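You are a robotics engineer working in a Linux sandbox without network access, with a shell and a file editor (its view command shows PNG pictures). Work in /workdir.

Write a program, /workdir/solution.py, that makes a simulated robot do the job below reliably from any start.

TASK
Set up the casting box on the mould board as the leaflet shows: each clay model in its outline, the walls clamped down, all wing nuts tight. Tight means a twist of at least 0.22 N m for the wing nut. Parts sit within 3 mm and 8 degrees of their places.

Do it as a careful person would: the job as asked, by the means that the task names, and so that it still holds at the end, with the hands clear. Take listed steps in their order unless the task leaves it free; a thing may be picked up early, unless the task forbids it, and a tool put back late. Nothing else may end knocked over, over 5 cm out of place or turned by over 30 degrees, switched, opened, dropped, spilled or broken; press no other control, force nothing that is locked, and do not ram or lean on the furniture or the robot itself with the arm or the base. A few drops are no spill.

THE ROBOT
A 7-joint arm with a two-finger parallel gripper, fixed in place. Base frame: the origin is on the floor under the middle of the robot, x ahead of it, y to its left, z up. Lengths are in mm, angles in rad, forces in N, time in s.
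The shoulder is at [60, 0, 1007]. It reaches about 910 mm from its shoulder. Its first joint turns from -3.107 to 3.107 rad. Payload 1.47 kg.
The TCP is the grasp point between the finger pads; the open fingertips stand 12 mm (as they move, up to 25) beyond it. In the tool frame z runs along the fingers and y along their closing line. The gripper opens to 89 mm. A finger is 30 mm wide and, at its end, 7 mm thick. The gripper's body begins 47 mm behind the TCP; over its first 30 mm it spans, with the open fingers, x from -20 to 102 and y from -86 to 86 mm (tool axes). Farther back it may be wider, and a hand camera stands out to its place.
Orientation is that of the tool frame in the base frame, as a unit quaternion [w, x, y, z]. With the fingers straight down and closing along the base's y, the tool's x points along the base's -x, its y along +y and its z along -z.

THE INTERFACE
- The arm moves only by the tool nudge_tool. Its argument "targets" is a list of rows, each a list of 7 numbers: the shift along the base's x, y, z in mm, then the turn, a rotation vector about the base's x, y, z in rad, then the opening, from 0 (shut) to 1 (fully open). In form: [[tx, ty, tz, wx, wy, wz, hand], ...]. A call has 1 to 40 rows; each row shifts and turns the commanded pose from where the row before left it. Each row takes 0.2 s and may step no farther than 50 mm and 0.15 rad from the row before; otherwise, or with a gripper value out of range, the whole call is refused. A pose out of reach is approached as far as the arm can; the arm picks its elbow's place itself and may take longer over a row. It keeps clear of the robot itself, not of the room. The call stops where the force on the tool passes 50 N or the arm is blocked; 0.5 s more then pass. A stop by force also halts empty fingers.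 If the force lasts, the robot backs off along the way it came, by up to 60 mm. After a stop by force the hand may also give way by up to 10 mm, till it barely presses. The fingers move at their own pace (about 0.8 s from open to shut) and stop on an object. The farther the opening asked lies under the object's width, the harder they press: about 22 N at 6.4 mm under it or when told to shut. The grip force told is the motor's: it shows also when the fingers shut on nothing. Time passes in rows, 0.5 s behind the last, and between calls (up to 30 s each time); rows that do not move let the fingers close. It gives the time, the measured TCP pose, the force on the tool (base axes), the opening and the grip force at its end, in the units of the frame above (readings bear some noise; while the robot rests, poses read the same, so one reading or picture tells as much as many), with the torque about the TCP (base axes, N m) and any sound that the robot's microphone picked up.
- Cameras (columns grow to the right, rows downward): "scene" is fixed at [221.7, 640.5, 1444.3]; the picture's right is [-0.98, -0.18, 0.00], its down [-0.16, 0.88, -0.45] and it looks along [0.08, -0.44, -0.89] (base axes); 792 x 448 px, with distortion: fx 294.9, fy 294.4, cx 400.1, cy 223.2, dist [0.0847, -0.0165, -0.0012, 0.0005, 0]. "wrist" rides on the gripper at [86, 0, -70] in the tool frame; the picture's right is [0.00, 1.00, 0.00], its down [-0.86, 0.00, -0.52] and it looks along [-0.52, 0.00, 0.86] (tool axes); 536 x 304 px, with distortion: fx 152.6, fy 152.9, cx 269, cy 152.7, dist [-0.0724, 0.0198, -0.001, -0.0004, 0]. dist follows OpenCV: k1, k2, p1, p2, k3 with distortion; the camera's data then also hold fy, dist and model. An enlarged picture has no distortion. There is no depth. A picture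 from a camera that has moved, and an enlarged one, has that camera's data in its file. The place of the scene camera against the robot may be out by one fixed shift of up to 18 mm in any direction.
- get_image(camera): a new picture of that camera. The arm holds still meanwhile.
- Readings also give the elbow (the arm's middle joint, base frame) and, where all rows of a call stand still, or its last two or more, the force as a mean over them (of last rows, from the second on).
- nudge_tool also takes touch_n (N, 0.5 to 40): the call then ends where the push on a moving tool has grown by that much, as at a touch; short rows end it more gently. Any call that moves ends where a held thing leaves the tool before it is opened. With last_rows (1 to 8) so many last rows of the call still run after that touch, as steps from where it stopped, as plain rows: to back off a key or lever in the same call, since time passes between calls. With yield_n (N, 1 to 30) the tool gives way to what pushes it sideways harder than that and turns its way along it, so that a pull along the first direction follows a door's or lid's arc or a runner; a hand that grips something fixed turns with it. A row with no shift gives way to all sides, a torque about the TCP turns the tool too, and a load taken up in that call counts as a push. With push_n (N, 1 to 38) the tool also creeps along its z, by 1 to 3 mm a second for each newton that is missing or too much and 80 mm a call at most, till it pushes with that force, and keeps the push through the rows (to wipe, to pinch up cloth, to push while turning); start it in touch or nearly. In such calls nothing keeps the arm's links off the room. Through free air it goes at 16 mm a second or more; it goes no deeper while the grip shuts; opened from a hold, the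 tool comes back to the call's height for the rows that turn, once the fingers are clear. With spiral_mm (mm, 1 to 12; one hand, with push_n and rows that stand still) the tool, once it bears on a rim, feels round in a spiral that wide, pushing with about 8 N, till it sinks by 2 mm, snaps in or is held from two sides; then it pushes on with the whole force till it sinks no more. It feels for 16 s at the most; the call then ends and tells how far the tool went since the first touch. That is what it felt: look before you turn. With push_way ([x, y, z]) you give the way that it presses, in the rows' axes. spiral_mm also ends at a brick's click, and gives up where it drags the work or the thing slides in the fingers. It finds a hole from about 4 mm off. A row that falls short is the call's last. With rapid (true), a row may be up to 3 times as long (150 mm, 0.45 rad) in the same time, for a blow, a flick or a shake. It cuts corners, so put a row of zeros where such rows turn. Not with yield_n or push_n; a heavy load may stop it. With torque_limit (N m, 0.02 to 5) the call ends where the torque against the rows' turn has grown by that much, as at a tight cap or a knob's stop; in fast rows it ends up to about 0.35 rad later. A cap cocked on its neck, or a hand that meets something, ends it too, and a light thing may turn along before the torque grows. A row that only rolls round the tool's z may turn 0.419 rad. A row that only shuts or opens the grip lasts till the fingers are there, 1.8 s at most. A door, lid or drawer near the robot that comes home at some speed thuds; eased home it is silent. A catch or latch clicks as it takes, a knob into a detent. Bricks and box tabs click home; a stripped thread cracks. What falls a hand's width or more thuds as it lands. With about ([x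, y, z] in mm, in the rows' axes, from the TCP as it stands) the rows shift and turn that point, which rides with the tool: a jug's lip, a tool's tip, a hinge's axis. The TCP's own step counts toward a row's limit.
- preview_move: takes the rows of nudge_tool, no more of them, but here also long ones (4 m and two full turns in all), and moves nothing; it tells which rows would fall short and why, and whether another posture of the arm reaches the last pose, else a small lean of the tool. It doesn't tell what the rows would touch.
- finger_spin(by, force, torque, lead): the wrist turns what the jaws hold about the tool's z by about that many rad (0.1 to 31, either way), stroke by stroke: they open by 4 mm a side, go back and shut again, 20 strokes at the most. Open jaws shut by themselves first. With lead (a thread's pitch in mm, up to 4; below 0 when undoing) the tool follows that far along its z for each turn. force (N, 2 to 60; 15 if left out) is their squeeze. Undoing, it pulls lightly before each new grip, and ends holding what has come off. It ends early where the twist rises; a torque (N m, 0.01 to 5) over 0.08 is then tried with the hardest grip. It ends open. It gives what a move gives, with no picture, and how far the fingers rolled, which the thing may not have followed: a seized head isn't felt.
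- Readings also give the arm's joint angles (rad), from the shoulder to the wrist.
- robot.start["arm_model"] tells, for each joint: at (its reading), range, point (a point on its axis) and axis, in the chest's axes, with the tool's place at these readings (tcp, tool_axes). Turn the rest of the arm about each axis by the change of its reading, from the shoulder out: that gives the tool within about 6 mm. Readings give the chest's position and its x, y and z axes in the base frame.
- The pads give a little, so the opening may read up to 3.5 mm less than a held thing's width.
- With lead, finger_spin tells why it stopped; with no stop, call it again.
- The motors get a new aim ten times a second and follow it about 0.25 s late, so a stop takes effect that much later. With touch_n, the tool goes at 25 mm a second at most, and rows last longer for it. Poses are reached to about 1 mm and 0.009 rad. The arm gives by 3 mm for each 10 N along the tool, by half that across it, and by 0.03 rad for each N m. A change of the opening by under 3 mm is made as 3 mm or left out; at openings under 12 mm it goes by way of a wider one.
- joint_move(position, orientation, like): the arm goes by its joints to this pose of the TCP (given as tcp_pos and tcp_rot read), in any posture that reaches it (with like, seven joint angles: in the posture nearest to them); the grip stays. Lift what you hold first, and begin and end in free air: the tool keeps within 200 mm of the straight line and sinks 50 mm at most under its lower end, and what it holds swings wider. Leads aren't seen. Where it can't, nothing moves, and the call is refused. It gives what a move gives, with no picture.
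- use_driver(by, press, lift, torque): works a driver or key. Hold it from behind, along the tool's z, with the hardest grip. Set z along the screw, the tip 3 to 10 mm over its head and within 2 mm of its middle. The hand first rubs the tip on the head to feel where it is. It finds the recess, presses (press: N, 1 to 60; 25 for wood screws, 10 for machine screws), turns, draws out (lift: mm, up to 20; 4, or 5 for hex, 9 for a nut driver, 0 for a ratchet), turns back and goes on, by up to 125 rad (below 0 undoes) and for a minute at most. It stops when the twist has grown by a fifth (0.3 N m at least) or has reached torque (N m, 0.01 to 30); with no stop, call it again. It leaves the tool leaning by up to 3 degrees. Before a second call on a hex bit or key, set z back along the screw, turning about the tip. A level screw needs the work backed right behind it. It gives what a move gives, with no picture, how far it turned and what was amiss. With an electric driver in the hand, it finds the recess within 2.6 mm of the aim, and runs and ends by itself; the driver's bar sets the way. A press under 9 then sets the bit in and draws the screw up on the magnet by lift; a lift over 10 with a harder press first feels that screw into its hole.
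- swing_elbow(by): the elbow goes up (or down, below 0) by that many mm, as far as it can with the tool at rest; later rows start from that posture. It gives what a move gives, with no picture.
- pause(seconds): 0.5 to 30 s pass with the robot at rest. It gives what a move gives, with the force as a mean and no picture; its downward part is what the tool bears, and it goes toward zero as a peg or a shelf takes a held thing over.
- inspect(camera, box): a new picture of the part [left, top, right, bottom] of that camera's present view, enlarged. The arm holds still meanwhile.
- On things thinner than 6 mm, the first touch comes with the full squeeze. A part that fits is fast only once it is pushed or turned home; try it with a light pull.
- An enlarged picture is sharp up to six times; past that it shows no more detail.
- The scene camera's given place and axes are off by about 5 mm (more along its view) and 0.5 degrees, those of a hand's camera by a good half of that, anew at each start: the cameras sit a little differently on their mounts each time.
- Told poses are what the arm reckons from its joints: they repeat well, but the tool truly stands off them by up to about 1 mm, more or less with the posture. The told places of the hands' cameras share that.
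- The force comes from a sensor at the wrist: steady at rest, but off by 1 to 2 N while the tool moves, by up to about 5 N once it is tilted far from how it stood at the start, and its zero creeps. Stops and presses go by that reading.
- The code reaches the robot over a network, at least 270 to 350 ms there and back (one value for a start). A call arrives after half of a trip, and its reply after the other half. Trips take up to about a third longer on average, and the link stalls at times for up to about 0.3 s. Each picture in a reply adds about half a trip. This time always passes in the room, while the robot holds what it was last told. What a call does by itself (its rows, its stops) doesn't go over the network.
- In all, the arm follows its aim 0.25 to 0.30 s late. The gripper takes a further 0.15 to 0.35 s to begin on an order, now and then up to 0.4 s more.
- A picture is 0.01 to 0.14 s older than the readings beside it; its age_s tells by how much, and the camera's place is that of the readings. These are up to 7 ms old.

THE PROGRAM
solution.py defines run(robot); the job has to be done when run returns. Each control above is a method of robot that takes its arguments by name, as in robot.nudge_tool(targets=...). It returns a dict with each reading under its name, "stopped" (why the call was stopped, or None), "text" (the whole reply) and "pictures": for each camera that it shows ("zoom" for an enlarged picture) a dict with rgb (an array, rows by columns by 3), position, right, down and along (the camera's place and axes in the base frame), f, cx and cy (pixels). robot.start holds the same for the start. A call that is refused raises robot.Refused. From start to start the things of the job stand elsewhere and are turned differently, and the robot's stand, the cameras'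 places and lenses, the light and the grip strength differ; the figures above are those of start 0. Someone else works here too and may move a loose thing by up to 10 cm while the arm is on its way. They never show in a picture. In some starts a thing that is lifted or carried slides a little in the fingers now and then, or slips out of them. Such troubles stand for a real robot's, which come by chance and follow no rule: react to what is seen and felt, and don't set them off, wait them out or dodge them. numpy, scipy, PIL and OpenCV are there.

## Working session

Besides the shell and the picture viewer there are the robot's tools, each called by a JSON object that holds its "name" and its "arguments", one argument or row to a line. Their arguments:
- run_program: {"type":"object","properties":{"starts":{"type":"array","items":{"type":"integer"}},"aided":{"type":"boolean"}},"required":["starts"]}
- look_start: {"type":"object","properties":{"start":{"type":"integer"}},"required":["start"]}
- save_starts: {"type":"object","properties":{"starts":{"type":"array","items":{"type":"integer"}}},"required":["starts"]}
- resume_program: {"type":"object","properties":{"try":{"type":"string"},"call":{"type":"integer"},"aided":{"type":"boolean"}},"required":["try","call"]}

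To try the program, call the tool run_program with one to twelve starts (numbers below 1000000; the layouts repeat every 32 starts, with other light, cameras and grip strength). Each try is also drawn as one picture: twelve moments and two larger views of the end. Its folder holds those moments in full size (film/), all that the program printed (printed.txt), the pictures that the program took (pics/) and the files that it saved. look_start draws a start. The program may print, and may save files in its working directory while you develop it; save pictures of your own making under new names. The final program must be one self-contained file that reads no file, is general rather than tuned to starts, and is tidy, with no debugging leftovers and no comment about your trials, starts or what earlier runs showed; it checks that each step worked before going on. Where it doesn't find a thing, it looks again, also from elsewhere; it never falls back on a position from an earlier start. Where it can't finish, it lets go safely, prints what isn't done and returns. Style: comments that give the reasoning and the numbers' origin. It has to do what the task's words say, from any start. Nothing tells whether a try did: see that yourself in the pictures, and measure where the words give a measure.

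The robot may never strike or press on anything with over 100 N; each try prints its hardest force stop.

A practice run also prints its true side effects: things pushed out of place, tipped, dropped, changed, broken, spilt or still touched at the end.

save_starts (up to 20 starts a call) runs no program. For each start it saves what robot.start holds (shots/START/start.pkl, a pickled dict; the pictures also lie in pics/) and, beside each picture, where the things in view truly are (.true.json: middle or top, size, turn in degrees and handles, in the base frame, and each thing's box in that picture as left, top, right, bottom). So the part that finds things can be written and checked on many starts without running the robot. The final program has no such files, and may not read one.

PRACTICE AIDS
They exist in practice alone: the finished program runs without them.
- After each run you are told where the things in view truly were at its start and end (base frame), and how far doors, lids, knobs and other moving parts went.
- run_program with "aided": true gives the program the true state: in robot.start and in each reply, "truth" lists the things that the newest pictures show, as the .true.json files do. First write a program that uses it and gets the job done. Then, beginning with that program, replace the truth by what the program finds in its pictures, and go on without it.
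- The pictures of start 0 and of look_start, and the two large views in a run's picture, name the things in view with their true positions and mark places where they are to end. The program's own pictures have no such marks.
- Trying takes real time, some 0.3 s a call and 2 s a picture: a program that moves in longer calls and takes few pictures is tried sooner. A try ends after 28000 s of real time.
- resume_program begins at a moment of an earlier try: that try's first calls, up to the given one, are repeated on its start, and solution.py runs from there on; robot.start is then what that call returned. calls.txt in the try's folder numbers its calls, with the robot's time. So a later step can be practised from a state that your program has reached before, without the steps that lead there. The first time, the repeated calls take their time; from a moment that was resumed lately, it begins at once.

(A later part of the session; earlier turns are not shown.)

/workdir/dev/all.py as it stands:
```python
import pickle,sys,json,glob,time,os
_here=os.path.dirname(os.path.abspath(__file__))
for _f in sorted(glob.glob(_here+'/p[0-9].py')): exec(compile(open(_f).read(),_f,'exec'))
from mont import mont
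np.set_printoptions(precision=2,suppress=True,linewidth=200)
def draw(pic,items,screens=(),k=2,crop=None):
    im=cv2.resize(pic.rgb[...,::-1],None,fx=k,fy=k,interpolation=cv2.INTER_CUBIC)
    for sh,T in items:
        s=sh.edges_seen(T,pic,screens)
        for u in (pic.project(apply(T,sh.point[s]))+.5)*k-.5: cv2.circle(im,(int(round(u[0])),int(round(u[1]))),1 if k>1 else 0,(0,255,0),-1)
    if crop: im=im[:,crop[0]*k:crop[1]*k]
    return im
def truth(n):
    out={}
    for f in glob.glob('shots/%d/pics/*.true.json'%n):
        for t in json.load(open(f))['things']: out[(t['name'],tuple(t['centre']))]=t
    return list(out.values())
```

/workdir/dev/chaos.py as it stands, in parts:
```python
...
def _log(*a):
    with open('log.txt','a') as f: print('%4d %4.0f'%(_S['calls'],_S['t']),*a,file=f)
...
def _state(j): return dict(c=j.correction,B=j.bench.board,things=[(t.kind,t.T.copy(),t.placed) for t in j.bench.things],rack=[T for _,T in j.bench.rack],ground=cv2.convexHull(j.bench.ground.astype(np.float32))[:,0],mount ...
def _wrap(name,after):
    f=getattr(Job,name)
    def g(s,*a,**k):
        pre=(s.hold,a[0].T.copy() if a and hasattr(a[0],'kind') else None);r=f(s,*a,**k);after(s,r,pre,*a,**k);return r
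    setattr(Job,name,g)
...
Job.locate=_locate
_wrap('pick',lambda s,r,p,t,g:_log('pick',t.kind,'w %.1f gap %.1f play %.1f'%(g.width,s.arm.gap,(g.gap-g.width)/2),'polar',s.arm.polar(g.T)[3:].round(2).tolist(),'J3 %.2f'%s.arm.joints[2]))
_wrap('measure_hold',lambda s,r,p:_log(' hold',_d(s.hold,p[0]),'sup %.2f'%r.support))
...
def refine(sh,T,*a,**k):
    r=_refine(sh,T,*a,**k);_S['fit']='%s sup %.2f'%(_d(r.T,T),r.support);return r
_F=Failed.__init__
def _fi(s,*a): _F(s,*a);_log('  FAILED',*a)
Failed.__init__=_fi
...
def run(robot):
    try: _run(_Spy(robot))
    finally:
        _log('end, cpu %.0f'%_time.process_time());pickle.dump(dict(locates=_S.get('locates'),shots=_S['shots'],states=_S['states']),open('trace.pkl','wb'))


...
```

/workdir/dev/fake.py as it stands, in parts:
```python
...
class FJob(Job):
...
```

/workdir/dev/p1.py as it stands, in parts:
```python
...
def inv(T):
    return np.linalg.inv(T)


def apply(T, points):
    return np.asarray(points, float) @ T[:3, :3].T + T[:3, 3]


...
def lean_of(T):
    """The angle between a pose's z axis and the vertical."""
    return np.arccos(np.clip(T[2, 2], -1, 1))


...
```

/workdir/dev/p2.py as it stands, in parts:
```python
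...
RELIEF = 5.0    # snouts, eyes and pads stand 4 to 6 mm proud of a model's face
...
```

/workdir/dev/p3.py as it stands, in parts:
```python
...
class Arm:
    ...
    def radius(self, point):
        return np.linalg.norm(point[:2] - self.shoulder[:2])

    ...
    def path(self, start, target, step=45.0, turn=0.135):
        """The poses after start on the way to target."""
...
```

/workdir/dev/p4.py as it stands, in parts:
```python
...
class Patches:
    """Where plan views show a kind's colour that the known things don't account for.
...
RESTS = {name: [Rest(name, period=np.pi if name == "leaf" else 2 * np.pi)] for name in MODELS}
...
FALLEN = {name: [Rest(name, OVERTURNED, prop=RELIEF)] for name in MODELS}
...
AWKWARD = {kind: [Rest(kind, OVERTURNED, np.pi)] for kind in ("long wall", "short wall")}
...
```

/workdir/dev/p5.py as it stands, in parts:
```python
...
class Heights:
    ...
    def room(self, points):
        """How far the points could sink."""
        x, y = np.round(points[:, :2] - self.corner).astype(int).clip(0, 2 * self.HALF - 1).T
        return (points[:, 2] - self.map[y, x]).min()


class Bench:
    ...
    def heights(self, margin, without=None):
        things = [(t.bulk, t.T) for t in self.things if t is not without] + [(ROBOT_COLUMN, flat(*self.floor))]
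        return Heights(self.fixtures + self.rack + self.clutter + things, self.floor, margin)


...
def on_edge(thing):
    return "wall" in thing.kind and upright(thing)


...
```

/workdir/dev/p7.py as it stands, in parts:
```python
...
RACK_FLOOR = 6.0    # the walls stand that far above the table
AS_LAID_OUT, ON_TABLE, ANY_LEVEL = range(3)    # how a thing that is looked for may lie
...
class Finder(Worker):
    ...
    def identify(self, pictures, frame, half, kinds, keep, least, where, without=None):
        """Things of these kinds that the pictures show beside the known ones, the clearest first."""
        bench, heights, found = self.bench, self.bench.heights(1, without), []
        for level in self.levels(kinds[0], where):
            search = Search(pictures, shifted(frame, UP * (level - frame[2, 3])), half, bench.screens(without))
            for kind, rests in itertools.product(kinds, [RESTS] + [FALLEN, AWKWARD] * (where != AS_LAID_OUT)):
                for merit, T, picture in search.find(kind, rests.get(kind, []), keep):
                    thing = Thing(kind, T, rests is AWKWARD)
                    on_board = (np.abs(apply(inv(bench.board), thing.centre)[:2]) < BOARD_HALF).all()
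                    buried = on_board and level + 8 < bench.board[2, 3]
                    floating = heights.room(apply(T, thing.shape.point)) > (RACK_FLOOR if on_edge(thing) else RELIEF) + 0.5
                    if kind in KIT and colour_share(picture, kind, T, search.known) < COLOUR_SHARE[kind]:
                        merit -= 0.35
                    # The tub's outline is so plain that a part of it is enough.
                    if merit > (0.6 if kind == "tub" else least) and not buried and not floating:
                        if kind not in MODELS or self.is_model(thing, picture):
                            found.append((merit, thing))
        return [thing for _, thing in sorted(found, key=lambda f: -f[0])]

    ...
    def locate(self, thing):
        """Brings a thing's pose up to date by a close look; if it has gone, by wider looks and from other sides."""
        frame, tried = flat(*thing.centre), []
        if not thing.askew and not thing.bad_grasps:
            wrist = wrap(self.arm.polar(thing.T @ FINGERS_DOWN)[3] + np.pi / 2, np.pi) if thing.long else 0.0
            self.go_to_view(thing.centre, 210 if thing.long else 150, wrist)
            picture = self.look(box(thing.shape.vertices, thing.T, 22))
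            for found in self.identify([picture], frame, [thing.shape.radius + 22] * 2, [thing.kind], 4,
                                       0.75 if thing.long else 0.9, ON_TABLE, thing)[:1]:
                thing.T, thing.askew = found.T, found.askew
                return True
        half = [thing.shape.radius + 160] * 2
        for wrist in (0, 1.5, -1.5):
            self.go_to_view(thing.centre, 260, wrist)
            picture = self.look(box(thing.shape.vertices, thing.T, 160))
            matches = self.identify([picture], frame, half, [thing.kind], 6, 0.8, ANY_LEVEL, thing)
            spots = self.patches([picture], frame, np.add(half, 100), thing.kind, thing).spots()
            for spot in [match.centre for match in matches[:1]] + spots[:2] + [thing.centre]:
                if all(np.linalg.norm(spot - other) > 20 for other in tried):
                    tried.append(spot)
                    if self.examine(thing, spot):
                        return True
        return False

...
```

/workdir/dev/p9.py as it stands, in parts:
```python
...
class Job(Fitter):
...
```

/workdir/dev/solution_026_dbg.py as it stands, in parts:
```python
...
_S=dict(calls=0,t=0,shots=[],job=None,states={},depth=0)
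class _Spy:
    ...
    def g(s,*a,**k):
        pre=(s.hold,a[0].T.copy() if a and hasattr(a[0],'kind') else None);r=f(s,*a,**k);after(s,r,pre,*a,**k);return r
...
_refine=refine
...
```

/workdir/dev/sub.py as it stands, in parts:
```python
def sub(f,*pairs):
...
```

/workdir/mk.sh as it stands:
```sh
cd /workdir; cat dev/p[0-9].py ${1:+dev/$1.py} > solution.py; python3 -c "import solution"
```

```bash
cd /workdir && cat dev/t_loc.py; echo ------; cat dev/t_quick.py; echo ------; cat dev/sub.py; echo -----; cat dev/labc.py; echo -----; cat dev/chaos_part.py; echo ----; cat dev/ev.py; cat dev/lh.sh dev/lg.sh; cat dev/t_m.py; ls runs | tail -30
```

```text
"""python3 dev/t_loc.py RUN... : replays the recorded locates; prints those that disagree with the truth"""
from tr import *
NAME={'long wall':'long mould','short wall':'short mould'}
class Out(Exception): pass
class RJ(Job):
    def __init__(s,st,shots):
        s.bench=bench_of(st);s.c=st['c'];s.shots=shots;s.n=0
        class A:
            def polar(a,T): return np.zeros(6)
        s.arm=A()
    def go_to_view(s,*a,**k): pass
    def look(s,p):
        if s.n>=len(s.shots): raise Out
        s.n+=1;return pic_of(s.shots[s.n-1],s.c)
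_find=Search.find;M=[]
def _f(s,*a,**k):
    r=_find(s,*a,**k);M.extend((round(float(x[0]),2),round(apply(x[1],SHAPES[a[0]].middle)[2]),round(np.degrees(lean_of(x[1])))) for x in r);return r
Search.find=_f
def cases(run):
    tr=load(run);L=tr['locates']
    for i,(call,idx,st) in enumerate(L):
        nxt=L[i+1][0] if i+1<len(L) else 1e9
        shots=[];last=call
        for s in tr['shots']:
            if call<s['call']<=nxt and not s['kind'] and s['call']-last<=4 and len(shots)<4: shots.append(s);last=s['call']
        if shots: yield call,idx,st,shots
if __name__=='__main__':
  for run in sys.argv[1:]:
    n=0;t0=time.time()
    for call,idx,st,shots in cases(run):
        j=RJ(st,shots);t=j.bench.things[idx];M.clear();T0=t.T.copy();n+=1
        try: r=j.locate(t)
        except Out: r='out' if np.allclose(T0,t.T) else 'wide'
        tru=[x for s in shots for x in (s.get('truth') or []) if NAME.get(t.kind,t.kind) in x['name']]
        x=min(tru,key=lambda x:np.linalg.norm(t.centre-x['centre'])) if tru else None
        lean=np.degrees(lean_of(t.T));d=np.linalg.norm(t.centre-x['centre']) if x else 0
        dt=abs(lean-x['tilt']) if x else 0
        if t.kind in('washer','bar'): dt=min(dt,abs(180-lean-x['tilt'])) if x else 0
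        if r in(False,'out') or d>4.5 or dt>12 or t.askew: print(run,call,t.kind,r,'ASKEW'*t.askew,j.n,len(shots),t.centre.round(),round(lean),x and (x['centre'],x['tilt']),sorted(set(M))[::-1][:3])
    print(run,n,'%.0fs'%(time.time()-t0))
------
"""the first close look of each recorded locate, by the quick path"""
from t_loc import *
for run in sys.argv[1:]:
    n=0
    for call,idx,st,shots in cases(run):
        j=RJ(st,shots[:1]);t=j.bench.things[idx];M.clear();T0=t.T.copy()
        tru=[x for x in (shots[0].get('truth') or []) if NAME.get(t.kind,t.kind) in x['name'] and np.linalg.norm(t.centre[:2]-x['centre'][:2])<22]
        try: r=j.locate(t)
        except Out: r=False
        x=min(tru,key=lambda x:np.linalg.norm(t.centre-x['centre'])) if tru else None;n+=1
        lean=np.degrees(lean_of(t.T));m=sorted(set(M))[::-1]
        rival=[a for a in m if abs(a[2]-lean)>20][:1]
        bad=(r and not x and t.kind!='nut') or (x and (not r or np.linalg.norm(t.centre-x['centre'])>4.5 or min(abs(lean-x['tilt']),abs(180-lean-x['tilt'])+99*(t.kind not in('bar','washer')))>12))
        if bad or t.askew or r and rival and rival[0][0]>m[0][0]-.08 and t.kind not in MODELS: print(run,call,t.kind,r,'BAD'*bool(bad),'ASKEW'*t.askew,t.centre.round(),round(lean),x and (x['centre'],x['tilt']),m[:1],rival)
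------
def sub(f,*pairs):
    s=open(f'/workdir/dev/{f}.py').read()
    for a,b in zip(pairs[::2],pairs[1::2]):
        if isinstance(a,tuple):
            assert s.count(a[0])==1,(f,a,s.count(a[0]));i=s.index(a[0]);s=s[:i]+b+s[s.index(a[1],i):]
        else:
            assert s.count(a)==1,(f,a,s.count(a));s=s.replace(a,b)
    open(f'/workdir/dev/{f}.py','w').write(s)
-----


# ---- practice only ----
def _persist(self,step,*arguments):
    trouble=None;fails=0
    for _ in range(8):
        try:
            if trouble:
                self.clear_hand();trouble=None
            if step(*arguments): return
        except Failed as failure:
            trouble=failure;fails+=('slipped' not in str(failure))+4*('to be found' in str(failure))
            if fails>3: break
    raise trouble or Failed('too many steps')
Job.persist=_persist
_NAME={'long wall':'long mould','short wall':'short mould'}
def _strays(j,kind):
    return [t for t in (_S.get('truth') or []) if _NAME.get(kind,kind) in t['name'] and not any(o.kind==kind and np.linalg.norm(o.centre-t['centre'])<9 for o in j.bench.things)]
def _find_once(self,kind,near):
    b=self.bench
    for thing in sorted(b.loose(kind),key=lambda t:(t is not _S.get('last'),len(t.bad_grasps)//2,not upright(t),np.linalg.norm(t.centre-near)))[:1]:
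        _S['last']=thing
        if self.locate(thing):
            tr=[t for t in (_S.get('truth') or []) if _NAME.get(kind,kind) in t['name']]
            if tr:
                t=min(tr,key=lambda t:np.linalg.norm(thing.centre-t['centre']))
                if t['tilt']>2 and kind!='nut' or thing.askew or np.linalg.norm(thing.centre-t['centre'])>5: _log('   truth',t['centre'],t['tilt'],t['foot_top_z'])
            return thing
    raise Failed(f'no {kind} is to be found')
Job.find=_find_once
def _lost(j,kind,e):
    _log('CHAOS LOST',kind,e);print('LOST',kind,e);t=_S['last']
    with contextlib.suppress(Failed):
        j.clear_hand()
    if t in j.bench.things and not t.placed: j.bench.things.remove(t)
    with contextlib.suppress(Failed):
        j.go_to_view(t.centre,300);j.look(box(t.shape.vertices,t.T,250));s=_strays(j,kind)
        if not s: j.arm.robot.get_image(camera='scene');s=_strays(j,kind)
        for x in sorted(s,key=lambda x:np.linalg.norm(t.centre-x['centre']))[:1]:
            c=np.array(x['centre']);_log('   stray',apply(inv(j.bench.board),c),x['tilt'],x['foot_top_z'],'away %.0f'%np.linalg.norm(c-t.centre))
            if c[2]>700:
                j.bench.clutter.append((Shape([(rect(-x['size'][0]/2,x['size'][0]/2,-20,20),0,x['foot_top_z'][1]-740)],step=50),flat(*c[:2],740,np.radians(x['yaw']))))
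                j.go_to_view(c,210 if t.long else 150);j.look(box(t.shape.vertices,flat(*c,np.radians(x['yaw'])),40))
def _try(j,kind,place):
    try: j.persist(j.install,kind,place);return True
    except Failed as e: _lost(j,kind,e);return False
def _begin(robot):
    j=Job(robot);_S['rng']=np.random.default_rng(int(abs(j.pictures['wrist']['rgb'].astype(int).sum()))%100000)
    j.find_board()
    for tiles in TILES:
        if j.missing(): j.survey(tiles)
    return j
-----
_C=dict(armed=None,done=[])
_travel0=Job.travel
def _travel(s,T):
    if s.held and np.linalg.norm(T[:2,3]-s.arm.T[:2,3])>60:
        if sum(t is s.held for t in _C['done'])<_MAX and _S['rng'].random()<_P.get(s.held.kind,_P['model']): _C['armed']=s;_C['done'].append(s.held)
    try: return _travel0(s,T)
    finally: _C['armed']=None
Job.travel=_travel
_rows0=Arm.rows
def _rows(a,steps,gaps=None,**o):
    j=_C['armed']
    if j is None or gaps: return _rows0(a,steps,gaps,**o)
    _C['armed']=None
    k=int(_S['rng'].integers(0,max(1,len(steps)-3)))
    steps=steps[:k+4]; g=a.gap+14
    _rows0(a,steps,[0]*k+[g]*(len(steps)-k))
    _rows0(a,[STILL]*2,[0]*2)
    a.stopped='the held thing left the tool'; a.aim=a.T
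    _log('CHAOS drop',j.held.kind,'row',k,'at',apply(inv(j.bench.board),a.T[:3,3]))
Arm.rows=_rows
def _run(robot):
    j=_begin(robot);ok=True
    for kind in KIT:
        if kind==_STOP or kind=='bar' and not ok: return
        for place in KIT[kind]:
            if not _try(j,kind,place) and kind not in MODELS:
                ok=False
                if kind in('washer','nut') and j.bench.loose(kind): _try(j,kind,place)
            if not j.bench.loose(kind): break
        if kind=='washer': KIT['nut']=[p for p in KIT['nut'] if j.bench.part_at('washer',p)]
----
"""one line for each drop: what followed"""
import sys,re
for run in sys.argv[1:]:
    print('##',run);cur=None
    for l in open(f'runs/{run}/log.txt'):
        w=l.split()
        if len(w)<3 or not w[0].isdigit(): continue
        s=' '.join(w[2:]);s=re.sub(r'(\d)\.\d*([\], ])',r'\1\2',s) if 'CHAOS' in s or 'stray' in s or 'truth' in s else s
        if 'CHAOS drop' in s:
            if cur is None: cur=[w[0]]
            cur.append(re.sub(r'row \d+ at ','',s[11:]).replace('[ ','['))
        elif cur is None:
            if 'FAILED' in s: cur=[w[0],s[7:40]]
        elif s.startswith('locate'):
            m=re.search(r'locate (.*) (True|False) \[.* (\d+)\.\d* *\].*lean (\d+)( ASKEW)? merit (\[([\d.]+))?',s)
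            if m[7]: cur.append('%s(z%s l%s%s m%s)'%(m[1][0],m[3],m[4],'A'*bool(m[5]),m[7]) if m[2]=='True' else 'NOTFOUND m'+m[7])
        elif s.startswith('truth') and 'A m' in cur[-1]: cur.append('<%s t%s>'%(s.split()[3],s.split()[4]))
        elif 'FAILED' in s and not ('slipped' in s and '[' in cur[-1]): cur.append('F:'+s[7:].replace('the ','')[:20])
        elif s.split()[0] in('aside','stood','shove','anew'): cur.append(s.split()[0]+'-'*('False' in s))
        elif 'stray' in s: print(' '.join(cur),s);cur=None
        elif 'LOST' in s: cur.append('LOST')
        elif 'installed' in s: print(' '.join(cur),'OK');cur=None
    if cur: print(' '.join(cur))
# sh dev/lh.sh RUN FROM TO : very compact log
awk -v a=$2 -v b=$3 '$1>=a && $1<=b' runs/$1/log.txt | grep -vE " lower -?[0-9]| hold | seated | sits | cal |survey" | sed -E 's/^ *([0-9]+) +[0-9]+ /\1 /; s/ polar.*//; s/ r [0-9]+$//; s/(stood \[[^]]*\]).*/\1/; s/the commanded pose is now the measured one//; s/nudge_tool//; s/ +/ /g; s/([0-9][0-9])\.[0-9]([] ])/\1\2/g' | cut -c1-130
# sh dev/lg.sh RUN FROM TO : compact log
awk -v a=$2 -v b=$3 '$1>=a && $1<=b' runs/$1/log.txt | cut -c1-170 | awk '/ lower -?[0-9]/{n++; printf "%s%s", $4, " "; next} {if(n)print ""; n=0; print}'
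from tr import *
run=sys.argv[1];a,b=map(int,sys.argv[2:4])
tr=load(run)
ims=[label(s['rgb'][...,::-1].copy(),s['call']) for s in tr['shots'] if a<=s['call']<=b]
print(len(ims))
sheet(ims[:12],3)
026_start13
026_start14
026_start15
026_start16
026_start17
026_start18
026_start19
026_start5
027_start32
027_start33
027_start34
027_start35
027_start36
027_start37
027_start38
027_start39
028_start40
028_start41
028_start42
028_start43
029_start44
029_start45
029_start46
029_start47
030_start48
030_start49
030_start50
030_start51
030_start64
030_start65
```

```bash
cd /workdir && for k in "long wall" "short wall" bar washer nut owl leaf; do echo "$k: $(cat runs/02[6-9]*/log.txt runs/030*/log.txt | grep "locate $k True" | sed -E 's/.*lean ([0-9]+).*merit \[([0-9.]+).*/\2/' | sort -n | awk '{a[NR]=$1} END{print NR, a[1],a[2],a[3],a[5],a[int(NR*.1)],a[int(NR*.2)],a[int(NR*.5)]}')"; done; cat dev/tr.py; cat dev/fake.py | head -40
```

```text
long wall: 98 0.75 0.83 0.86 0.89 0.98 1.05 1.24
short wall: 140 0.75 0.75 0.76 0.79 0.83 1.04 1.25
bar: 54 0.92 0.95 0.98 1.1 1.1 1.11 219
washer: 204 0.95 1.0 1.0 1.02 1.09 1.19 270
nut: 329 0.9 0.91 0.91 0.92 1.06 1.14 474
owl: 75 0.96 1.04 1.13 1.14 1.16 1.31 36
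leaf: 69 1.06 1.14 1.14 1.23 1.26 1.32 187
from all import *
def load(run):
    tr=pickle.load(open(f'runs/{run}/trace.pkl','rb'))
    for s in tr['shots']:
        if 'jpg' in s: s['rgb']=cv2.imdecode(s['jpg'],1)
    st=tr['states'].get('survey')
    if st:
        p=pic_of(tr['shots'][0],st['c']);white=np.median(p.sample(p.tone,p.project(apply(st['B'],grid((1,0,0),(0,1,0),90,60,10)))[None])[0],0)
        for s in tr['shots']: s['white']=white
    return tr
def pic_of(s,c):
    d=dict(rgb=s['rgb'],f=s['f'][0],fy=s['f'][1],cx=s['centre'][0]+.5,cy=s['centre'][1]+.5,right=s['told'][:3,0],down=s['told'][:3,1],along=s['told'][:3,2],position=s['told'][:3,3])
    return Picture(d,c,[(finger_shape(round(s['gap']+2)),s['T'])],s.get('white'))
def bench_of(st):
    b=Bench(st['B'],np.array([60.,0,1007]))
    for k,T,pl in st['things']:
        t=Thing(k,T);t.placed=pl;b.add(t)
    b.rack=[(RACK,T) for T in st['rack']]
    b.ground=st.get('ground',b.ground)
    return b
def sheet(ims,cols,path='/tmp/m.png'):
    h,w=ims[0].shape[:2];ims=[cv2.resize(i,(w,h)) for i in ims]
    while len(ims)%cols: ims.append(np.zeros_like(ims[0]))
    cv2.imwrite(path,np.vstack([np.hstack(ims[i:i+cols]) for i in range(0,len(ims),cols)]))
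def label(im,t): cv2.putText(im,str(t),(5,20),0,0.6,(0,255,255),2);return im
"""python3 dev/fake.py a b : planning only, with a perfect robot, on mixed layouts"""
from tr import *
LAY=[]
for f in sorted(glob.glob('runs/*/trace.pkl')):
    if os.path.basename(os.path.dirname(f))>='016' and os.path.basename(os.path.dirname(f))<'022':
        st=pickle.load(open(f,'rb'))['states'].get('survey')
        if st and len(st['things'])>=21:
            th=[(k,inv(st['B'])@T) for k,T,_ in st['things']]
            if not any(k=='tub' for k,_ in th): th.append(('tub',flat(401,379,-18)))
            LAY.append((f.split('/')[1],th,[inv(st['B'])@T for T in st['rack']]))
BO=pickle.load(open('dev/boards.pkl','rb'))
class FArm(Arm):
    want=None;n=0
    def call(s,c,**k):
        s.stopped=None
        if c=='joint_move': return
        T=s.aim
        for r in k['targets']:
            assert np.linalg.norm(r[:3])<=50 and np.linalg.norm(r[3:6])<=(0.419 if np.linalg.norm(r[3:5])<1e-3 and np.linalg.norm(r[:3])<2 else 0.15),r
            T=stepped(T,np.array(r[:6]),np.eye(3));s.n+=1
        s.T=T;s.gap=max(r[6]*FULL_GAP,s.want if r[6]==0 else 0)
class FJob(Job):
    def __init__(s,r):
        Job.__init__(s,r);s.arm=FArm(r);s.arm.joints[2]=0;s.log=[]
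    def look(s,p): return None
    def find(s,k,n):
        s.last=s.bench.loose(k)[0];s.last=Job.find(s,k,n);return s.last
    def locate(s,t):
        wrist = wrap(s.arm.polar(t.T @ FINGERS_DOWN)[3] + np.pi / 2, np.pi) if t.long else 0.0
        s.go_to_view(t.centre,210 if t.long else 150,wrist);return True
    def pick(s,t,g): s.arm.want=g.width;Job.pick(s,t,g)
    def set_aside(s): s.log.append('aside '+s.held.kind);Job.set_aside(s)
    def measure_hold(s): pass
    def shove(s,t): s.arm.want=0;r=Job.shove(s,t);s.log.append(f'shove {t.kind} {r}');return r
    def sits(s,*a): return True
    def lower(s,T,step,touch):
        up={2.5:25,3:4,7:4}.get(touch,0);return Job.lower(s,shifted(T,UP*up),step,touch)+up
    def screw_on(s,p):
        nut=s.bench.part_at('nut',p);s.arm.want=16;s.arm.set_gap(52);s.travel(shifted(s.grip_nut(nut),UP*32));s.lower(s.grip_nut(nut),4,4);s.regrip(nut);s.turn_nut(nut,33,.4);s.release(8);return True
    def tighten(s,p,*a):
```

```bash
cd /workdir && python3 - <<'E'
import sys;sys.path.insert(0,'dev')
from sub import sub
sub('p7','''            for kind, rests in itertools.product(kinds, [RESTS] + [FALLEN, AWKWARD] * (where != AS_LAID_OUT)):
''','''            for kind, rests in itertools.product(kinds, (RESTS, FALLEN, AWKWARD)[:where + 1]):
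''',
'''                    floating = heights.room(apply(T, thing.shape.point)) > (RACK_FLOOR if on_edge(thing) else RELIEF) + 0.5
''','''                    gap = heights.room(apply(T, thing.shape.point))
                    floating = gap > (RACK_FLOOR if on_edge(thing) else RELIEF) + 0.5
                    if "wall" in kind and rests is not RESTS:    # its few straight edges match in many ways
                        merit -= 0.1
''',
'''            for found in self.identify([picture], frame, [thing.shape.radius + 22] * 2, [thing.kind], 4,
                                       0.75 if thing.long else 0.9, ON_TABLE, thing)[:1]:
                thing.T, thing.askew = found.T, found.askew
                return True
''','''            half = [thing.shape.radius + 22] * 2
            for match in self.identify([picture], frame, half, [thing.kind], 4, 0.9, ON_TABLE, thing)[:1]:
                thing.T = match.T
                return True
''')
sub('dbg','''_wrap('pick',''','''_exa=Job.examine
def _examine(s,t,spot):
    _S.setdefault('examines',[]).append((_S['calls'],s.bench.things.index(t),spot,{k:v for k,v in _state(s).items() if k not in('pictures','ground')}))
    _S['sups']=[];_S['cov']=None;r=_exa(s,t,spot)
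    _log('  examine',spot.round(),r,'sups',_S['sups'],'cov',_S['cov']);return r
Job.examine=_examine
_cov=Patches.covered
def _covered(s,T):
    r=_cov(s,T);_S['cov']='%.2f'%r.mean() if len(r) else None;return r
Patches.covered=_covered
_wrap('pick',''',
'''    r=_refine(sh,T,*a,**k);''','''    r=_refine(sh,T,*a,**k)
    if len(a[0])>1: _S.setdefault('sups',[]).append('%.2f/%.0f'%(r.support,np.degrees(lean_of(r.T))))
    ''',
"locates=_S.get('locates'),","locates=_S.get('locates'),examines=_S.get('examines'),")
E
sh mk.sh dbg; cat dev/all.py; (timeout 280 python3 dev/fake.py 0 6 > /tmp/f1.txt 2>&1 &  timeout 280 python3 dev/t_quick.py 030_start48 028_start40 > /tmp/q1.txt 2>&1; wait); cat /tmp/f1.txt; grep -v "BAD.* None" /tmp/q1.txt | cut -c1-200
```

```text
import pickle,sys,json,glob,time,os
_here=os.path.dirname(os.path.abspath(__file__))
for _f in sorted(glob.glob(_here+'/p[0-9].py')): exec(compile(open(_f).read(),_f,'exec'))
from mont import mont
np.set_printoptions(precision=2,suppress=True,linewidth=200)
def draw(pic,items,screens=(),k=2,crop=None):
    im=cv2.resize(pic.rgb[...,::-1],None,fx=k,fy=k,interpolation=cv2.INTER_CUBIC)
    for sh,T in items:
        s=sh.edges_seen(T,pic,screens)
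        for u in (pic.project(apply(T,sh.point[s]))+.5)*k-.5: cv2.circle(im,(int(round(u[0])),int(round(u[1]))),1 if k>1 else 0,(0,255,0),-1)
    if crop: im=im[:,crop[0]*k:crop[1]*k]
    return im
def truth(n):
    out={}
    for f in glob.glob('shots/%d/pics/*.true.json'%n):
        for t in json.load(open(f))['things']: out[(t['name'],tuple(t['centre']))]=t
    return list(out.values())
0 0 017_start0 ok ['aside leaf', 'aside bar', 'aside washer', 'aside nut', 'aside nut'] rows 4748 25s
030_start48 395 nut True   [667. 314. 751.] 0 None [(1.09, 751, 0)] [(1.03, 748, 90)]
028_start40 263 long wall False BAD  [420. 224. 768.] 14 ([409.0, 239.0, 744.0], 90) [(0.93, 744, 90)] [(0.93, 744, 90)]
```

```bash
cd /workdir && tail -n +41 dev/fake.py; cat dev/fake2.py; timeout -s INT 100 python3 dev/fake.py 1 2 2>&1 | tail -30
```

```text
        nut=s.bench.part_at('nut',p);s.arm.set_gap(52);s.travel(shifted(s.grip_nut(nut),UP*32));s.lower(s.grip_nut(nut),4,4);s.regrip(nut);s.turn_nut(nut,1,.4);s.release(8);return True
import builtins
builtins.print,_p=lambda *a,**k:None if str(a[0]).startswith('Trying') else _p(*a,**k),print
for i in (range(*map(int,sys.argv[1:3])) if sys.argv[1]!='-' else map(int,sys.argv[2:])):
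    n=i%20;name,th,rack=LAY[(i*7+i//20)%len(LAY)]
    if i>=1000: name,th,rack=LAY[i-1000];n=int(name.split('start')[1])%32
    class R: pass
    r=R();r.start=pickle.load(open(f'shots/{n}/start.pkl','rb'));r.Refused=KeyError
    j=FJob(r);B=BO[n][0];yaw=yaw_of(B)
    if np.cos(yaw+1.18)<0: yaw+=np.pi
    B=flat(*B[:2,3],758,yaw);j.bench=Bench(B,j.arm.shoulder);t0=time.time()
    try:
        j.arm.T=j.arm.aim=j.view_pose(B[:3,3],215,0,-.15 if j.reaches(j.view_pose(B[:3,3],215,0,-.15)) else 0)
        for x,y in TILES[0]+TILES[1]:
            try: j.go_to_view((B@flat(x,y,-18))[:3,3],300,out=.36)
            except NoWay: j.log.append(f'tile {x} {y}')
        for k,T in th: j.bench.add(Thing(k,B@T))
        j.bench.rack=[(RACK,B@T) for T in rack]
        j.assemble(MODELS);j.persist(j.review_models);j.assemble(KIT);j.clamp();j.persist(j.review_models);res='ok'
    except Failed as e:
        t=j.last;res='FAILED '+str(e)+str((t.kind,round(j.arm.radius(t.centre)),apply(inv(B),t.centre).round().tolist(),round(np.degrees(yaw_of(inv(B)@t.T)))))
        h=j.bench.heights(1);im=cv2.cvtColor((255-((h.map-740)>1)*60-(h.map-740).clip(0,150)).astype(np.uint8),cv2.COLOR_GRAY2BGR)
        cv2.circle(im,tuple((t.centre[:2]-h.corner).astype(int)),30,(0,0,255),3);cv2.imwrite(f'/tmp/fail{i}.png',label(cv2.resize(im[400:1900,900:][::-1],None,fx=.3,fy=.3,interpolation=cv2.INTER_AREA),i))
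    print(i,n,name,res,j.log[:8],'rows',j.arm.n,'%.0fs'%(time.time()-t0),flush=True)
"""planning only: fallen parts"""
src=open('dev/fake.py').read();exec(src[:src.index('for i in (range')])
FJob.lift=lambda s,t,g:(setattr(s.arm,'want',g.width),Job.lift(s,t,g))
def _su(s,t,g): s.log.append('tip '+t.kind);Job.stand_up(s,t,g)
FJob.stand_up=_su
for i in range(*map(int,sys.argv[1:3])):
    n=i%20;name,th,rack=LAY[i%len(LAY)];rng=np.random.default_rng(i)
    class R: pass
    r=R();r.start=pickle.load(open(f'shots/{n}/start.pkl','rb'));r.Refused=KeyError
    j=FJob(r);B=BO[n][0];yaw=yaw_of(B)
    if np.cos(yaw+1.18)<0: yaw+=np.pi
    B=flat(*B[:2,3],758,yaw);j.bench=b=Bench(B,j.arm.shoulder);t0=time.time()
    j.arm.T=j.arm.aim=j.view_pose(B[:3,3],215,0,-.15 if j.reaches(j.view_pose(B[:3,3],215,0,-.15)) else 0)
    for k,T in th: b.add(Thing(k,B@T))
    b.rack=[(RACK,B@T) for T in rack]
    try:
        m=b.loose(list(MODELS)[i%6])[0];m.T=m.T@pose((0,0,17),(0,np.pi,0))
        j.assemble(MODELS)
        for kind in ('long wall','short wall'):
            j.persist(j.install,kind,KIT[kind][0])
            w=b.loose(kind)[0];h=b.heights(3,w)
            for _ in range(3000):
                p=w.centre+(B[:3,3]-w.centre)*rng.random()+rng.normal(0,60,3)
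                T=flat(*p[:2],740,rng.random()*6.3)@FALLEN[kind][0].T
                if h.room(apply(T,w.shape.point))>-1 and b.on_table([p],0): w.T=T;break
            else: j.log.append('noplace')
            j.log.append('r %.0f'%j.arm.radius(w.centre))
            j.persist(j.install,kind,KIT[kind][1])
        res='ok'
    except Failed as e: res='FAILED '+str(e)
    print(i,n,name,res,j.log[:12],'%.0fs'%(time.time()-t0),flush=True)
AttributeError: 'list' object has no attribute 'ndim'

During handling of the above exception, another exception occurred:

Traceback (most recent call last):
  File "/workdir/dev/fake.py", line 59, in <module>
    j.assemble(MODELS);j.persist(j.review_models);j.assemble(KIT);j.clamp();j.persist(j.review_models);res='ok'
  File "/workdir/dev/p9.py", line 169, in assemble
    self.persist(self.install, kind, place)
  File "/workdir/dev/p9.py", line 159, in persist
    if step(*arguments):
  File "/workdir/dev/p9.py", line 138, in install
    self.make_way(thing)
  File "/workdir/dev/p8.py", line 220, in make_way
    if self.fetch(thing, rough_grasps):
  File "/workdir/dev/p8.py", line 164, in fetch
    best = self.choose(thing, grasps(thing, along, across))
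  File "/workdir/dev/p8.py", line 33, in choose
    cost = grasp.cost + trouble(grasp, grasp.T, grasp.gap) if grasp.cost < least else np.inf
  File "/workdir/dev/p8.py", line 28, in trouble
    in_reach = self.reaches(T) and self.reaches(shifted(T, UP * 50))
  File "/workdir/dev/p6.py", line 44, in reaches
    q, slack = self.arm.posture(T), float(in_passing)
  File "/workdir/dev/p3.py", line 125, in posture
    J = np.c_[np.cross(axes, tool[:3, 3] - points) / 300, axes].T
KeyboardInterrupt
```

```bash
cd /workdir && cat > /tmp/f3.py <<'E'
import sys;sys.path.insert(0,'dev')
src=open('dev/fake.py').read();i=src.index('for i in (range');exec(src[:i])
_mw=FJob.make_way
def mw(s,t):
    _p('make_way',t.kind,round(s.arm.radius(t.centre)),apply(inv(s.bench.board),t.centre).round(),round(np.degrees(lean_of(t.T))),flush=True);t0=time.time()
    try: return _mw(s,t)
    finally: _p('  %.0fs'%(time.time()-t0),s.log[-2:],flush=True)
FJob.make_way=mw
_fe=FJob.fetch
def fe(s,t,g=fetching_grasps):
    t0=time.time();r=_fe(s,t,g);_p('   fetch',g.__name__,r,'%.0fs'%(time.time()-t0),flush=True);return r
FJob.fetch=fe
exec(src[i:])
E
timeout -s INT 120 python3 /tmp/f3.py 1 2 2>&1 | grep -v "^  File\|^    [a-z]" | head -30
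```

```text
make_way bar 825 [-378.  244.  -12.] 0
   fetch fetching_grasps False 2s
   fetch rough_grasps False 14s
  26s ['shove bar False']
make_way bar 825 [-378.  244.  -12.] 0
   fetch fetching_grasps False 2s
   fetch rough_grasps False 14s
  27s ['shove bar False', 'shove bar False']
make_way bar 825 [-378.  244.  -12.] 0
   fetch fetching_grasps False 2s
   fetch rough_grasps False 14s
  27s ['shove bar False', 'shove bar False']
make_way bar 825 [-378.  244.  -12.] 0
   fetch fetching_grasps False 2s
   fetch rough_grasps False 15s
  27s ['shove bar False', 'shove bar False']
make_way bar 825 [-378.  244.  -12.] 0
   fetch fetching_grasps False 2s
  8s ['shove bar False', 'shove bar False']
Traceback (most recent call last):
```

```bash
cd /workdir && cat dev/dbg.py dev/labc.py dev/chaos_part.py > dev/chaos.py; echo "_P={'model':0.3,'long wall':0.3,'short wall':0.3,'bar':0.4,'washer':0.7,'nut':0.65};_MAX=1;_STOP=None" >> dev/chaos.py; sh mk.sh chaos; (nohup sh -c 'for i in $(seq 1000 1019); do timeout 200 python3 dev/fake.py - $i || echo "$i timeout"; done; timeout 1500 python3 dev/fake2.py 0 10' > /tmp/f1.txt 2>&1 &)
```

```text
(no output)
```

{"name": "run_program", "arguments": {
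  "starts": [65,66,67,68,69,70],
  "aided": true
}}

```text
start 65: the program ran to its end; ended at 1795 s after 716 calls; force stops 0; side effects: mb washer on the floor; picture: runs/031_start65/film.png
truly, at the start (base frame, mm): owl model middle [416.0, 81.0, 749.0], turned -141.0 degrees; bear model middle [699.0, 56.0, 749.0], turned -72.0 degrees; pig model middle [630.0, 213.0, 748.0], turned -163.0 degrees; paw model middle [499.0, 238.0, 748.0], turned 119.0 degrees; heart model middle [736.0, 243.0, 748.0], turned -163.0 degrees; leaf model middle [612.0, 296.0, 748.0], turned -153.0 degrees; long mould wall middle [84.0, 565.0, 772.0], turned -50.0 degrees; short mould wall middle [13.0, 505.0, 772.0], turned -50.0 degrees; clamp bar middle [377.0, 601.0, 746.0], turned -48.0 degrees; long mould wall middle [119.0, 594.0, 772.0], turned -50.0 degrees; short mould wall middle [49.0, 535.0, 772.0], turned -50.0 degrees; clamp bar middle [178.0, 629.0, 746.0], turned 133.0 degrees; thick washer middle [523.0, -2.0, 744.0], turned -139.0 degrees; thick washer middle [286.0, 170.0, 744.0], turned -63.0 degrees; thick washer middle [342.0, 110.0, 744.0], turned 162.0 degrees; thick washer middle [695.0, 149.0, 744.0], turned -140.0 degrees
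truly, at the end (base frame, mm): owl model middle [327.0, 411.0, 767.0], turned -45.0 degrees; bear model middle [369.0, 369.0, 767.0], turned -45.0 degrees; pig model middle [411.0, 327.0, 766.0], turned -45.0 degrees; paw model middle [282.0, 367.0, 766.0], turned -45.0 degrees; heart model middle [323.0, 324.0, 766.0], turned -45.0 degrees; leaf model middle [366.0, 281.0, 766.0], turned 135.0 degrees; long mould wall middle [294.0, 295.0, 778.0], turned -45.0 degrees; short mould wall middle [275.0, 417.0, 778.0], turned -135.0 degrees; clamp bar middle [417.0, 276.0, 810.0], turned -135.0 degrees; long mould wall middle [397.0, 397.0, 778.0], turned -45.0 degrees; short mould wall middle [417.0, 275.0, 778.0], turned -135.0 degrees; clamp bar middle [275.0, 417.0, 810.0], turned 45.0 degrees; thick washer middle [501.0, 359.0, 820.0], turned 155.0 degrees; thick washer middle [339.0, 292.0, 762.0], turned -78.0 degrees; thick washer middle [359.0, 501.0, 820.0], turned -135.0 degrees; wing nut middle [625.0, 29.0, 748.0], turned -174.0 degrees
LOST washer the washer can't be taken where it lies
LOST washer the washer can't be taken where it lies

start 66: the program ran to its end; ended at 1097 s after 414 calls; force stops 0; side effects: none; picture: runs/031_start66/film.png
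truly, at the start (base frame, mm): owl model middle [487.0, 111.0, 749.0], turned 149.0 degrees; bear model middle [715.0, -83.0, 749.0], turned -35.0 degrees; pig model middle [763.0, 46.0, 748.0], turned 100.0 degrees; paw model middle [685.0, 9.0, 748.0], turned -71.0 degrees; heart model middle [726.0, 335.0, 748.0], turned -65.0 degrees; leaf model middle [615.0, 255.0, 748.0], turned 46.0 degrees; long mould wall middle [131.0, 552.0, 772.0], turned -53.0 degrees; short mould wall middle [58.0, 496.0, 772.0], turned -53.0 degrees; clamp bar middle [281.0, 731.0, 746.0], turned -127.0 degrees; long mould wall middle [167.0, 580.0, 772.0], turned -53.0 degrees; short mould wall middle [94.0, 524.0, 772.0], turned -53.0 degrees; clamp bar middle [428.0, 621.0, 746.0], turned -36.0 degrees; thick washer middle [645.0, 307.0, 744.0], turned 127.0 degrees; thick washer middle [771.0, 153.0, 744.0], turned 112.0 degrees; thick washer middle [491.0, 45.0, 744.0], turned -40.0 degrees; thick washer middle [661.0, 179.0, 744.0], turned -162.0 degrees
truly, at the end (base frame, mm): owl model middle [398.0, 412.0, 767.0], turned -45.0 degrees; bear model middle [441.0, 369.0, 767.0], turned -45.0 degrees; pig model middle [483.0, 327.0, 766.0], turned -45.0 degrees; paw model middle [353.0, 366.0, 766.0], turned -45.0 degrees; heart model middle [394.0, 324.0, 766.0], turned -45.0 degrees; leaf model middle [438.0, 281.0, 766.0], turned 135.0 degrees; long mould wall middle [468.0, 398.0, 778.0], turned 135.0 degrees; short mould wall middle [347.0, 417.0, 778.0], turned -135.0 degrees; clamp bar middle [281.0, 731.0, 746.0], turned -127.0 degrees; long mould wall middle [298.0, 530.0, 744.0], turned -121.0 degrees; short mould wall middle [488.0, 276.0, 778.0], turned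 -135.0 degrees; clamp bar middle [429.0, 623.0, 746.0], turned -35.0 degrees; thick washer middle [645.0, 307.0, 744.0], turned 127.0 degrees; thick washer middle [771.0, 153.0, 744.0], turned 112.0 degrees; thick washer middle [491.0, 45.0, 744.0], turned -40.0 degrees; thick washer middle [661.0, 179.0, 744.0], turned -162.0 degrees
LOST long wall too many steps

start 67: the program ran to its end; ended at 1228 s after 427 calls; force stops 0; side effects: none; picture: runs/031_start67/film.png
truly, at the start (base frame, mm): owl model middle [578.0, 116.0, 749.0], turned -29.0 degrees; bear model middle [523.0, 45.0, 749.0], turned 112.0 degrees; pig model middle [851.0, 92.0, 748.0], turned -54.0 degrees; paw model middle [663.0, 17.0, 748.0], turned 63.0 degrees; heart model middle [743.0, 80.0, 748.0], turned -42.0 degrees; leaf model middle [823.0, 306.0, 748.0], turned 100.0 degrees; long mould wall middle [181.0, 470.0, 772.0], turned -51.0 degrees; short mould wall middle [110.0, 412.0, 772.0], turned -51.0 degrees; clamp bar middle [382.0, 626.0, 746.0], turned 126.0 degrees; long mould wall middle [216.0, 499.0, 772.0], turned -51.0 degrees; short mould wall middle [145.0, 441.0, 772.0], turned -51.0 degrees; clamp bar middle [294.0, 579.0, 746.0], turned -55.0 degrees; thick washer middle [446.0, -8.0, 744.0], turned -159.0 degrees; thick washer middle [726.0, -116.0, 744.0], turned -129.0 degrees; thick washer middle [608.0, -68.0, 744.0], turned -130.0 degrees; thick washer middle [617.0, 356.0, 744.0], turned 174.0 degrees
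truly, at the end (base frame, mm): owl model middle [398.0, 341.0, 767.0], turned -45.0 degrees; bear model middle [440.0, 299.0, 767.0], turned -45.0 degrees; pig model middle [483.0, 256.0, 766.0], turned -45.0 degrees; paw model middle [354.0, 296.0, 766.0], turned -45.0 degrees; heart model middle [394.0, 252.0, 766.0], turned -45.0 degrees; leaf model middle [437.0, 211.0, 766.0], turned 135.0 degrees; long mould wall middle [360.0, 222.0, 770.0], turned 132.0 degrees; short mould wall middle [551.0, 99.0, 766.0], turned -121.0 degrees; clamp bar middle [382.0, 626.0, 746.0], turned 126.0 degrees; long mould wall middle [495.0, 330.0, 784.0], turned 131.0 degrees; short mould wall middle [511.0, 202.0, 801.0], turned -133.0 degrees; clamp bar middle [294.0, 579.0, 746.0], turned -55.0 degrees; thick washer middle [446.0, -8.0, 744.0], turned -159.0 degrees; thick washer middle [726.0, -116.0, 744.0], turned -129.0 degrees; thick washer middle [608.0, -68.0, 744.0], turned -130.0 degrees; thick washer middle [617.0, 356.0, 744.0], turned 174.0 degrees
LOST long wall a finger met something on the way down to the long wall
LOST short wall no short wall is to be found
LOST short wall too many steps

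start 68: the program ran to its end; ended at 1624 s after 671 calls; force stops 0; side effects: none; picture: runs/031_start68/film.png
truly, at the start (base frame, mm): owl model middle [258.0, -230.0, 749.0], turned 120.0 degrees; bear model middle [364.0, -259.0, 749.0], turned 51.0 degrees; pig model middle [461.0, -333.0, 748.0], turned 55.0 degrees; paw model middle [501.0, -207.0, 748.0], turned 30.0 degrees; heart model middle [617.0, -362.0, 748.0], turned -94.0 degrees; leaf model middle [227.0, -105.0, 748.0], turned -148.0 degrees; long mould wall middle [311.0, 352.0, 772.0], turned -89.0 degrees; short mould wall middle [219.0, 350.0, 772.0], turned -89.0 degrees; clamp bar middle [434.0, 390.0, 746.0], turned -101.0 degrees; long mould wall middle [357.0, 353.0, 772.0], turned -89.0 degrees; short mould wall middle [265.0, 351.0, 772.0], turned -89.0 degrees; clamp bar middle [564.0, 273.0, 746.0], turned -76.0 degrees; thick washer middle [622.0, 69.0, 744.0], turned -34.0 degrees; thick washer middle [599.0, -103.0, 744.0], turned 72.0 degrees; thick washer middle [374.0, -350.0, 744.0], turned -111.0 degrees; thick washer middle [633.0, -58.0, 744.0], turned -2.0 degrees
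truly, at the end (base frame, mm): 
LOST washer no washer is to be found
LOST washer a finger met something on the way down to the washer

start 69: the program ran to its end; ended at 1695 s after 625 calls; force stops 0; side effects: mb long wall is still touched; picture: runs/031_start69/film.png
truly, at the start (base frame, mm): owl model middle [662.0, -322.0, 749.0], turned -150.0 degrees; bear model middle [384.0, -467.0, 749.0], turned -123.0 degrees; pig model middle [341.0, -295.0, 748.0], turned -130.0 degrees; paw model middle [622.0, -114.0, 748.0], turned -103.0 degrees; heart model middle [474.0, -345.0, 748.0], turned 49.0 degrees; leaf model middle [376.0, -406.0, 748.0], turned -101.0 degrees; long mould wall middle [369.0, 254.0, 772.0], turned -92.0 degrees; short mould wall middle [277.0, 257.0, 772.0], turned -92.0 degrees; clamp bar middle [517.0, 267.0, 746.0], turned 98.0 degrees; long mould wall middle [415.0, 253.0, 772.0], turned -92.0 degrees; short mould wall middle [323.0, 256.0, 772.0], turned -92.0 degrees; clamp bar middle [684.0, 329.0, 746.0], turned 101.0 degrees; thick washer middle [368.0, -222.0, 744.0], turned -98.0 degrees; thick washer middle [635.0, -28.0, 744.0], turned 115.0 degrees; thick washer middle [553.0, -304.0, 744.0], turned 102.0 degrees; thick washer middle [443.0, -419.0, 744.0], turned -141.0 degrees
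truly, at the end (base frame, mm): owl model middle [472.0, 10.0, 767.0], turned -90.0 degrees; bear model middle [472.0, -50.0, 767.0], turned -90.0 degrees; pig model middle [590.0, -368.0, 747.0], turned 11.0 degrees; paw model middle [408.0, 10.0, 766.0], turned -90.0 degrees; heart model middle [407.0, -50.0, 766.0], turned -91.0 degrees; leaf model middle [378.0, -364.0, 748.0], turned 88.0 degrees; long mould wall middle [244.0, 218.0, 892.0], turned -130.0 degrees; short mould wall middle [277.0, 257.0, 772.0], turned -92.0 degrees; clamp bar middle [517.0, 267.0, 746.0], turned 98.0 degrees; long mould wall middle [622.0, 145.0, 744.0], turned 101.0 degrees; short mould wall middle [323.0, 256.0, 772.0], turned -92.0 degrees; clamp bar middle [684.0, 329.0, 746.0], turned 101.0 degrees; thick washer middle [368.0, -222.0, 744.0], turned -98.0 degrees; thick washer middle [635.0, -28.0, 744.0], turned 115.0 degrees; thick washer middle [553.0, -304.0, 744.0], turned 102.0 degrees; thick washer middle [443.0, -419.0, 744.0], turned -141.0 degrees
LOST pig too many steps
LOST leaf too many steps
LOST long wall too many steps
LOST long wall there is no free spot for the long wall
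LOST short wall no short wall is to be found
LOST short wall there is no free spot for the long wall

start 70: the program ran to its end; ended at 1629 s after 666 calls; force stops 0; side effects: none; picture: runs/031_start70/film.png
truly, at the start (base frame, mm): owl model middle [698.0, -290.0, 749.0], turned -154.0 degrees; bear model middle [620.0, -215.0, 749.0], turned 128.0 degrees; pig model middle [383.0, -372.0, 748.0], turned 34.0 degrees; paw model middle [702.0, 147.0, 748.0], turned -20.0 degrees; heart model middle [516.0, -285.0, 748.0], turned -134.0 degrees; leaf model middle [579.0, -115.0, 748.0], turned -128.0 degrees; long mould wall middle [498.0, 401.0, 772.0], turned -99.0 degrees; short mould wall middle [407.0, 416.0, 772.0], turned -99.0 degrees; clamp bar middle [638.0, 431.0, 746.0], turned -78.0 degrees; long mould wall middle [543.0, 393.0, 772.0], turned -99.0 degrees; short mould wall middle [452.0, 408.0, 772.0], turned -99.0 degrees; clamp bar middle [731.0, 404.0, 746.0], turned 92.0 degrees; thick washer middle [470.0, -398.0, 744.0], turned 134.0 degrees; thick washer middle [410.0, -115.0, 744.0], turned -109.0 degrees; thick washer middle [496.0, -151.0, 744.0], turned -73.0 degrees; thick washer middle [735.0, -82.0, 744.0], turned 155.0 degrees
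truly, at the end (base frame, mm): owl model middle [572.0, 160.0, 767.0], turned -90.0 degrees; bear model middle [572.0, 100.0, 767.0], turned -90.0 degrees; pig model middle [573.0, 40.0, 766.0], turned -90.0 degrees; paw model middle [508.0, 160.0, 766.0], turned -90.0 degrees; heart model middle [507.0, 100.0, 766.0], turned -90.0 degrees; leaf model middle [508.0, 41.0, 766.0], turned -90.0 degrees; long mould wall middle [468.0, 100.0, 778.0], turned -90.0 degrees; short mould wall middle [540.0, 200.0, 778.0], turned 180.0 degrees; clamp bar middle [540.0, 0.0, 810.0], turned 0.0 degrees; long mould wall middle [612.0, 100.0, 778.0], turned -90.0 degrees; short mould wall middle [540.0, 0.0, 778.0], turned 180.0 degrees; clamp bar middle [540.0, 200.0, 810.0], turned 0.0 degrees; thick washer middle [422.0, 201.0, 820.0], turned -111.0 degrees; thick washer middle [450.0, 42.0, 762.0], turned -94.0 degrees; thick washer middle [658.0, 200.0, 820.0], turned -176.0 degrees; wing nut middle [422.0, 200.0, 842.0], turned 28.0 degrees
LOST washer the washer can't be taken where it lies
```

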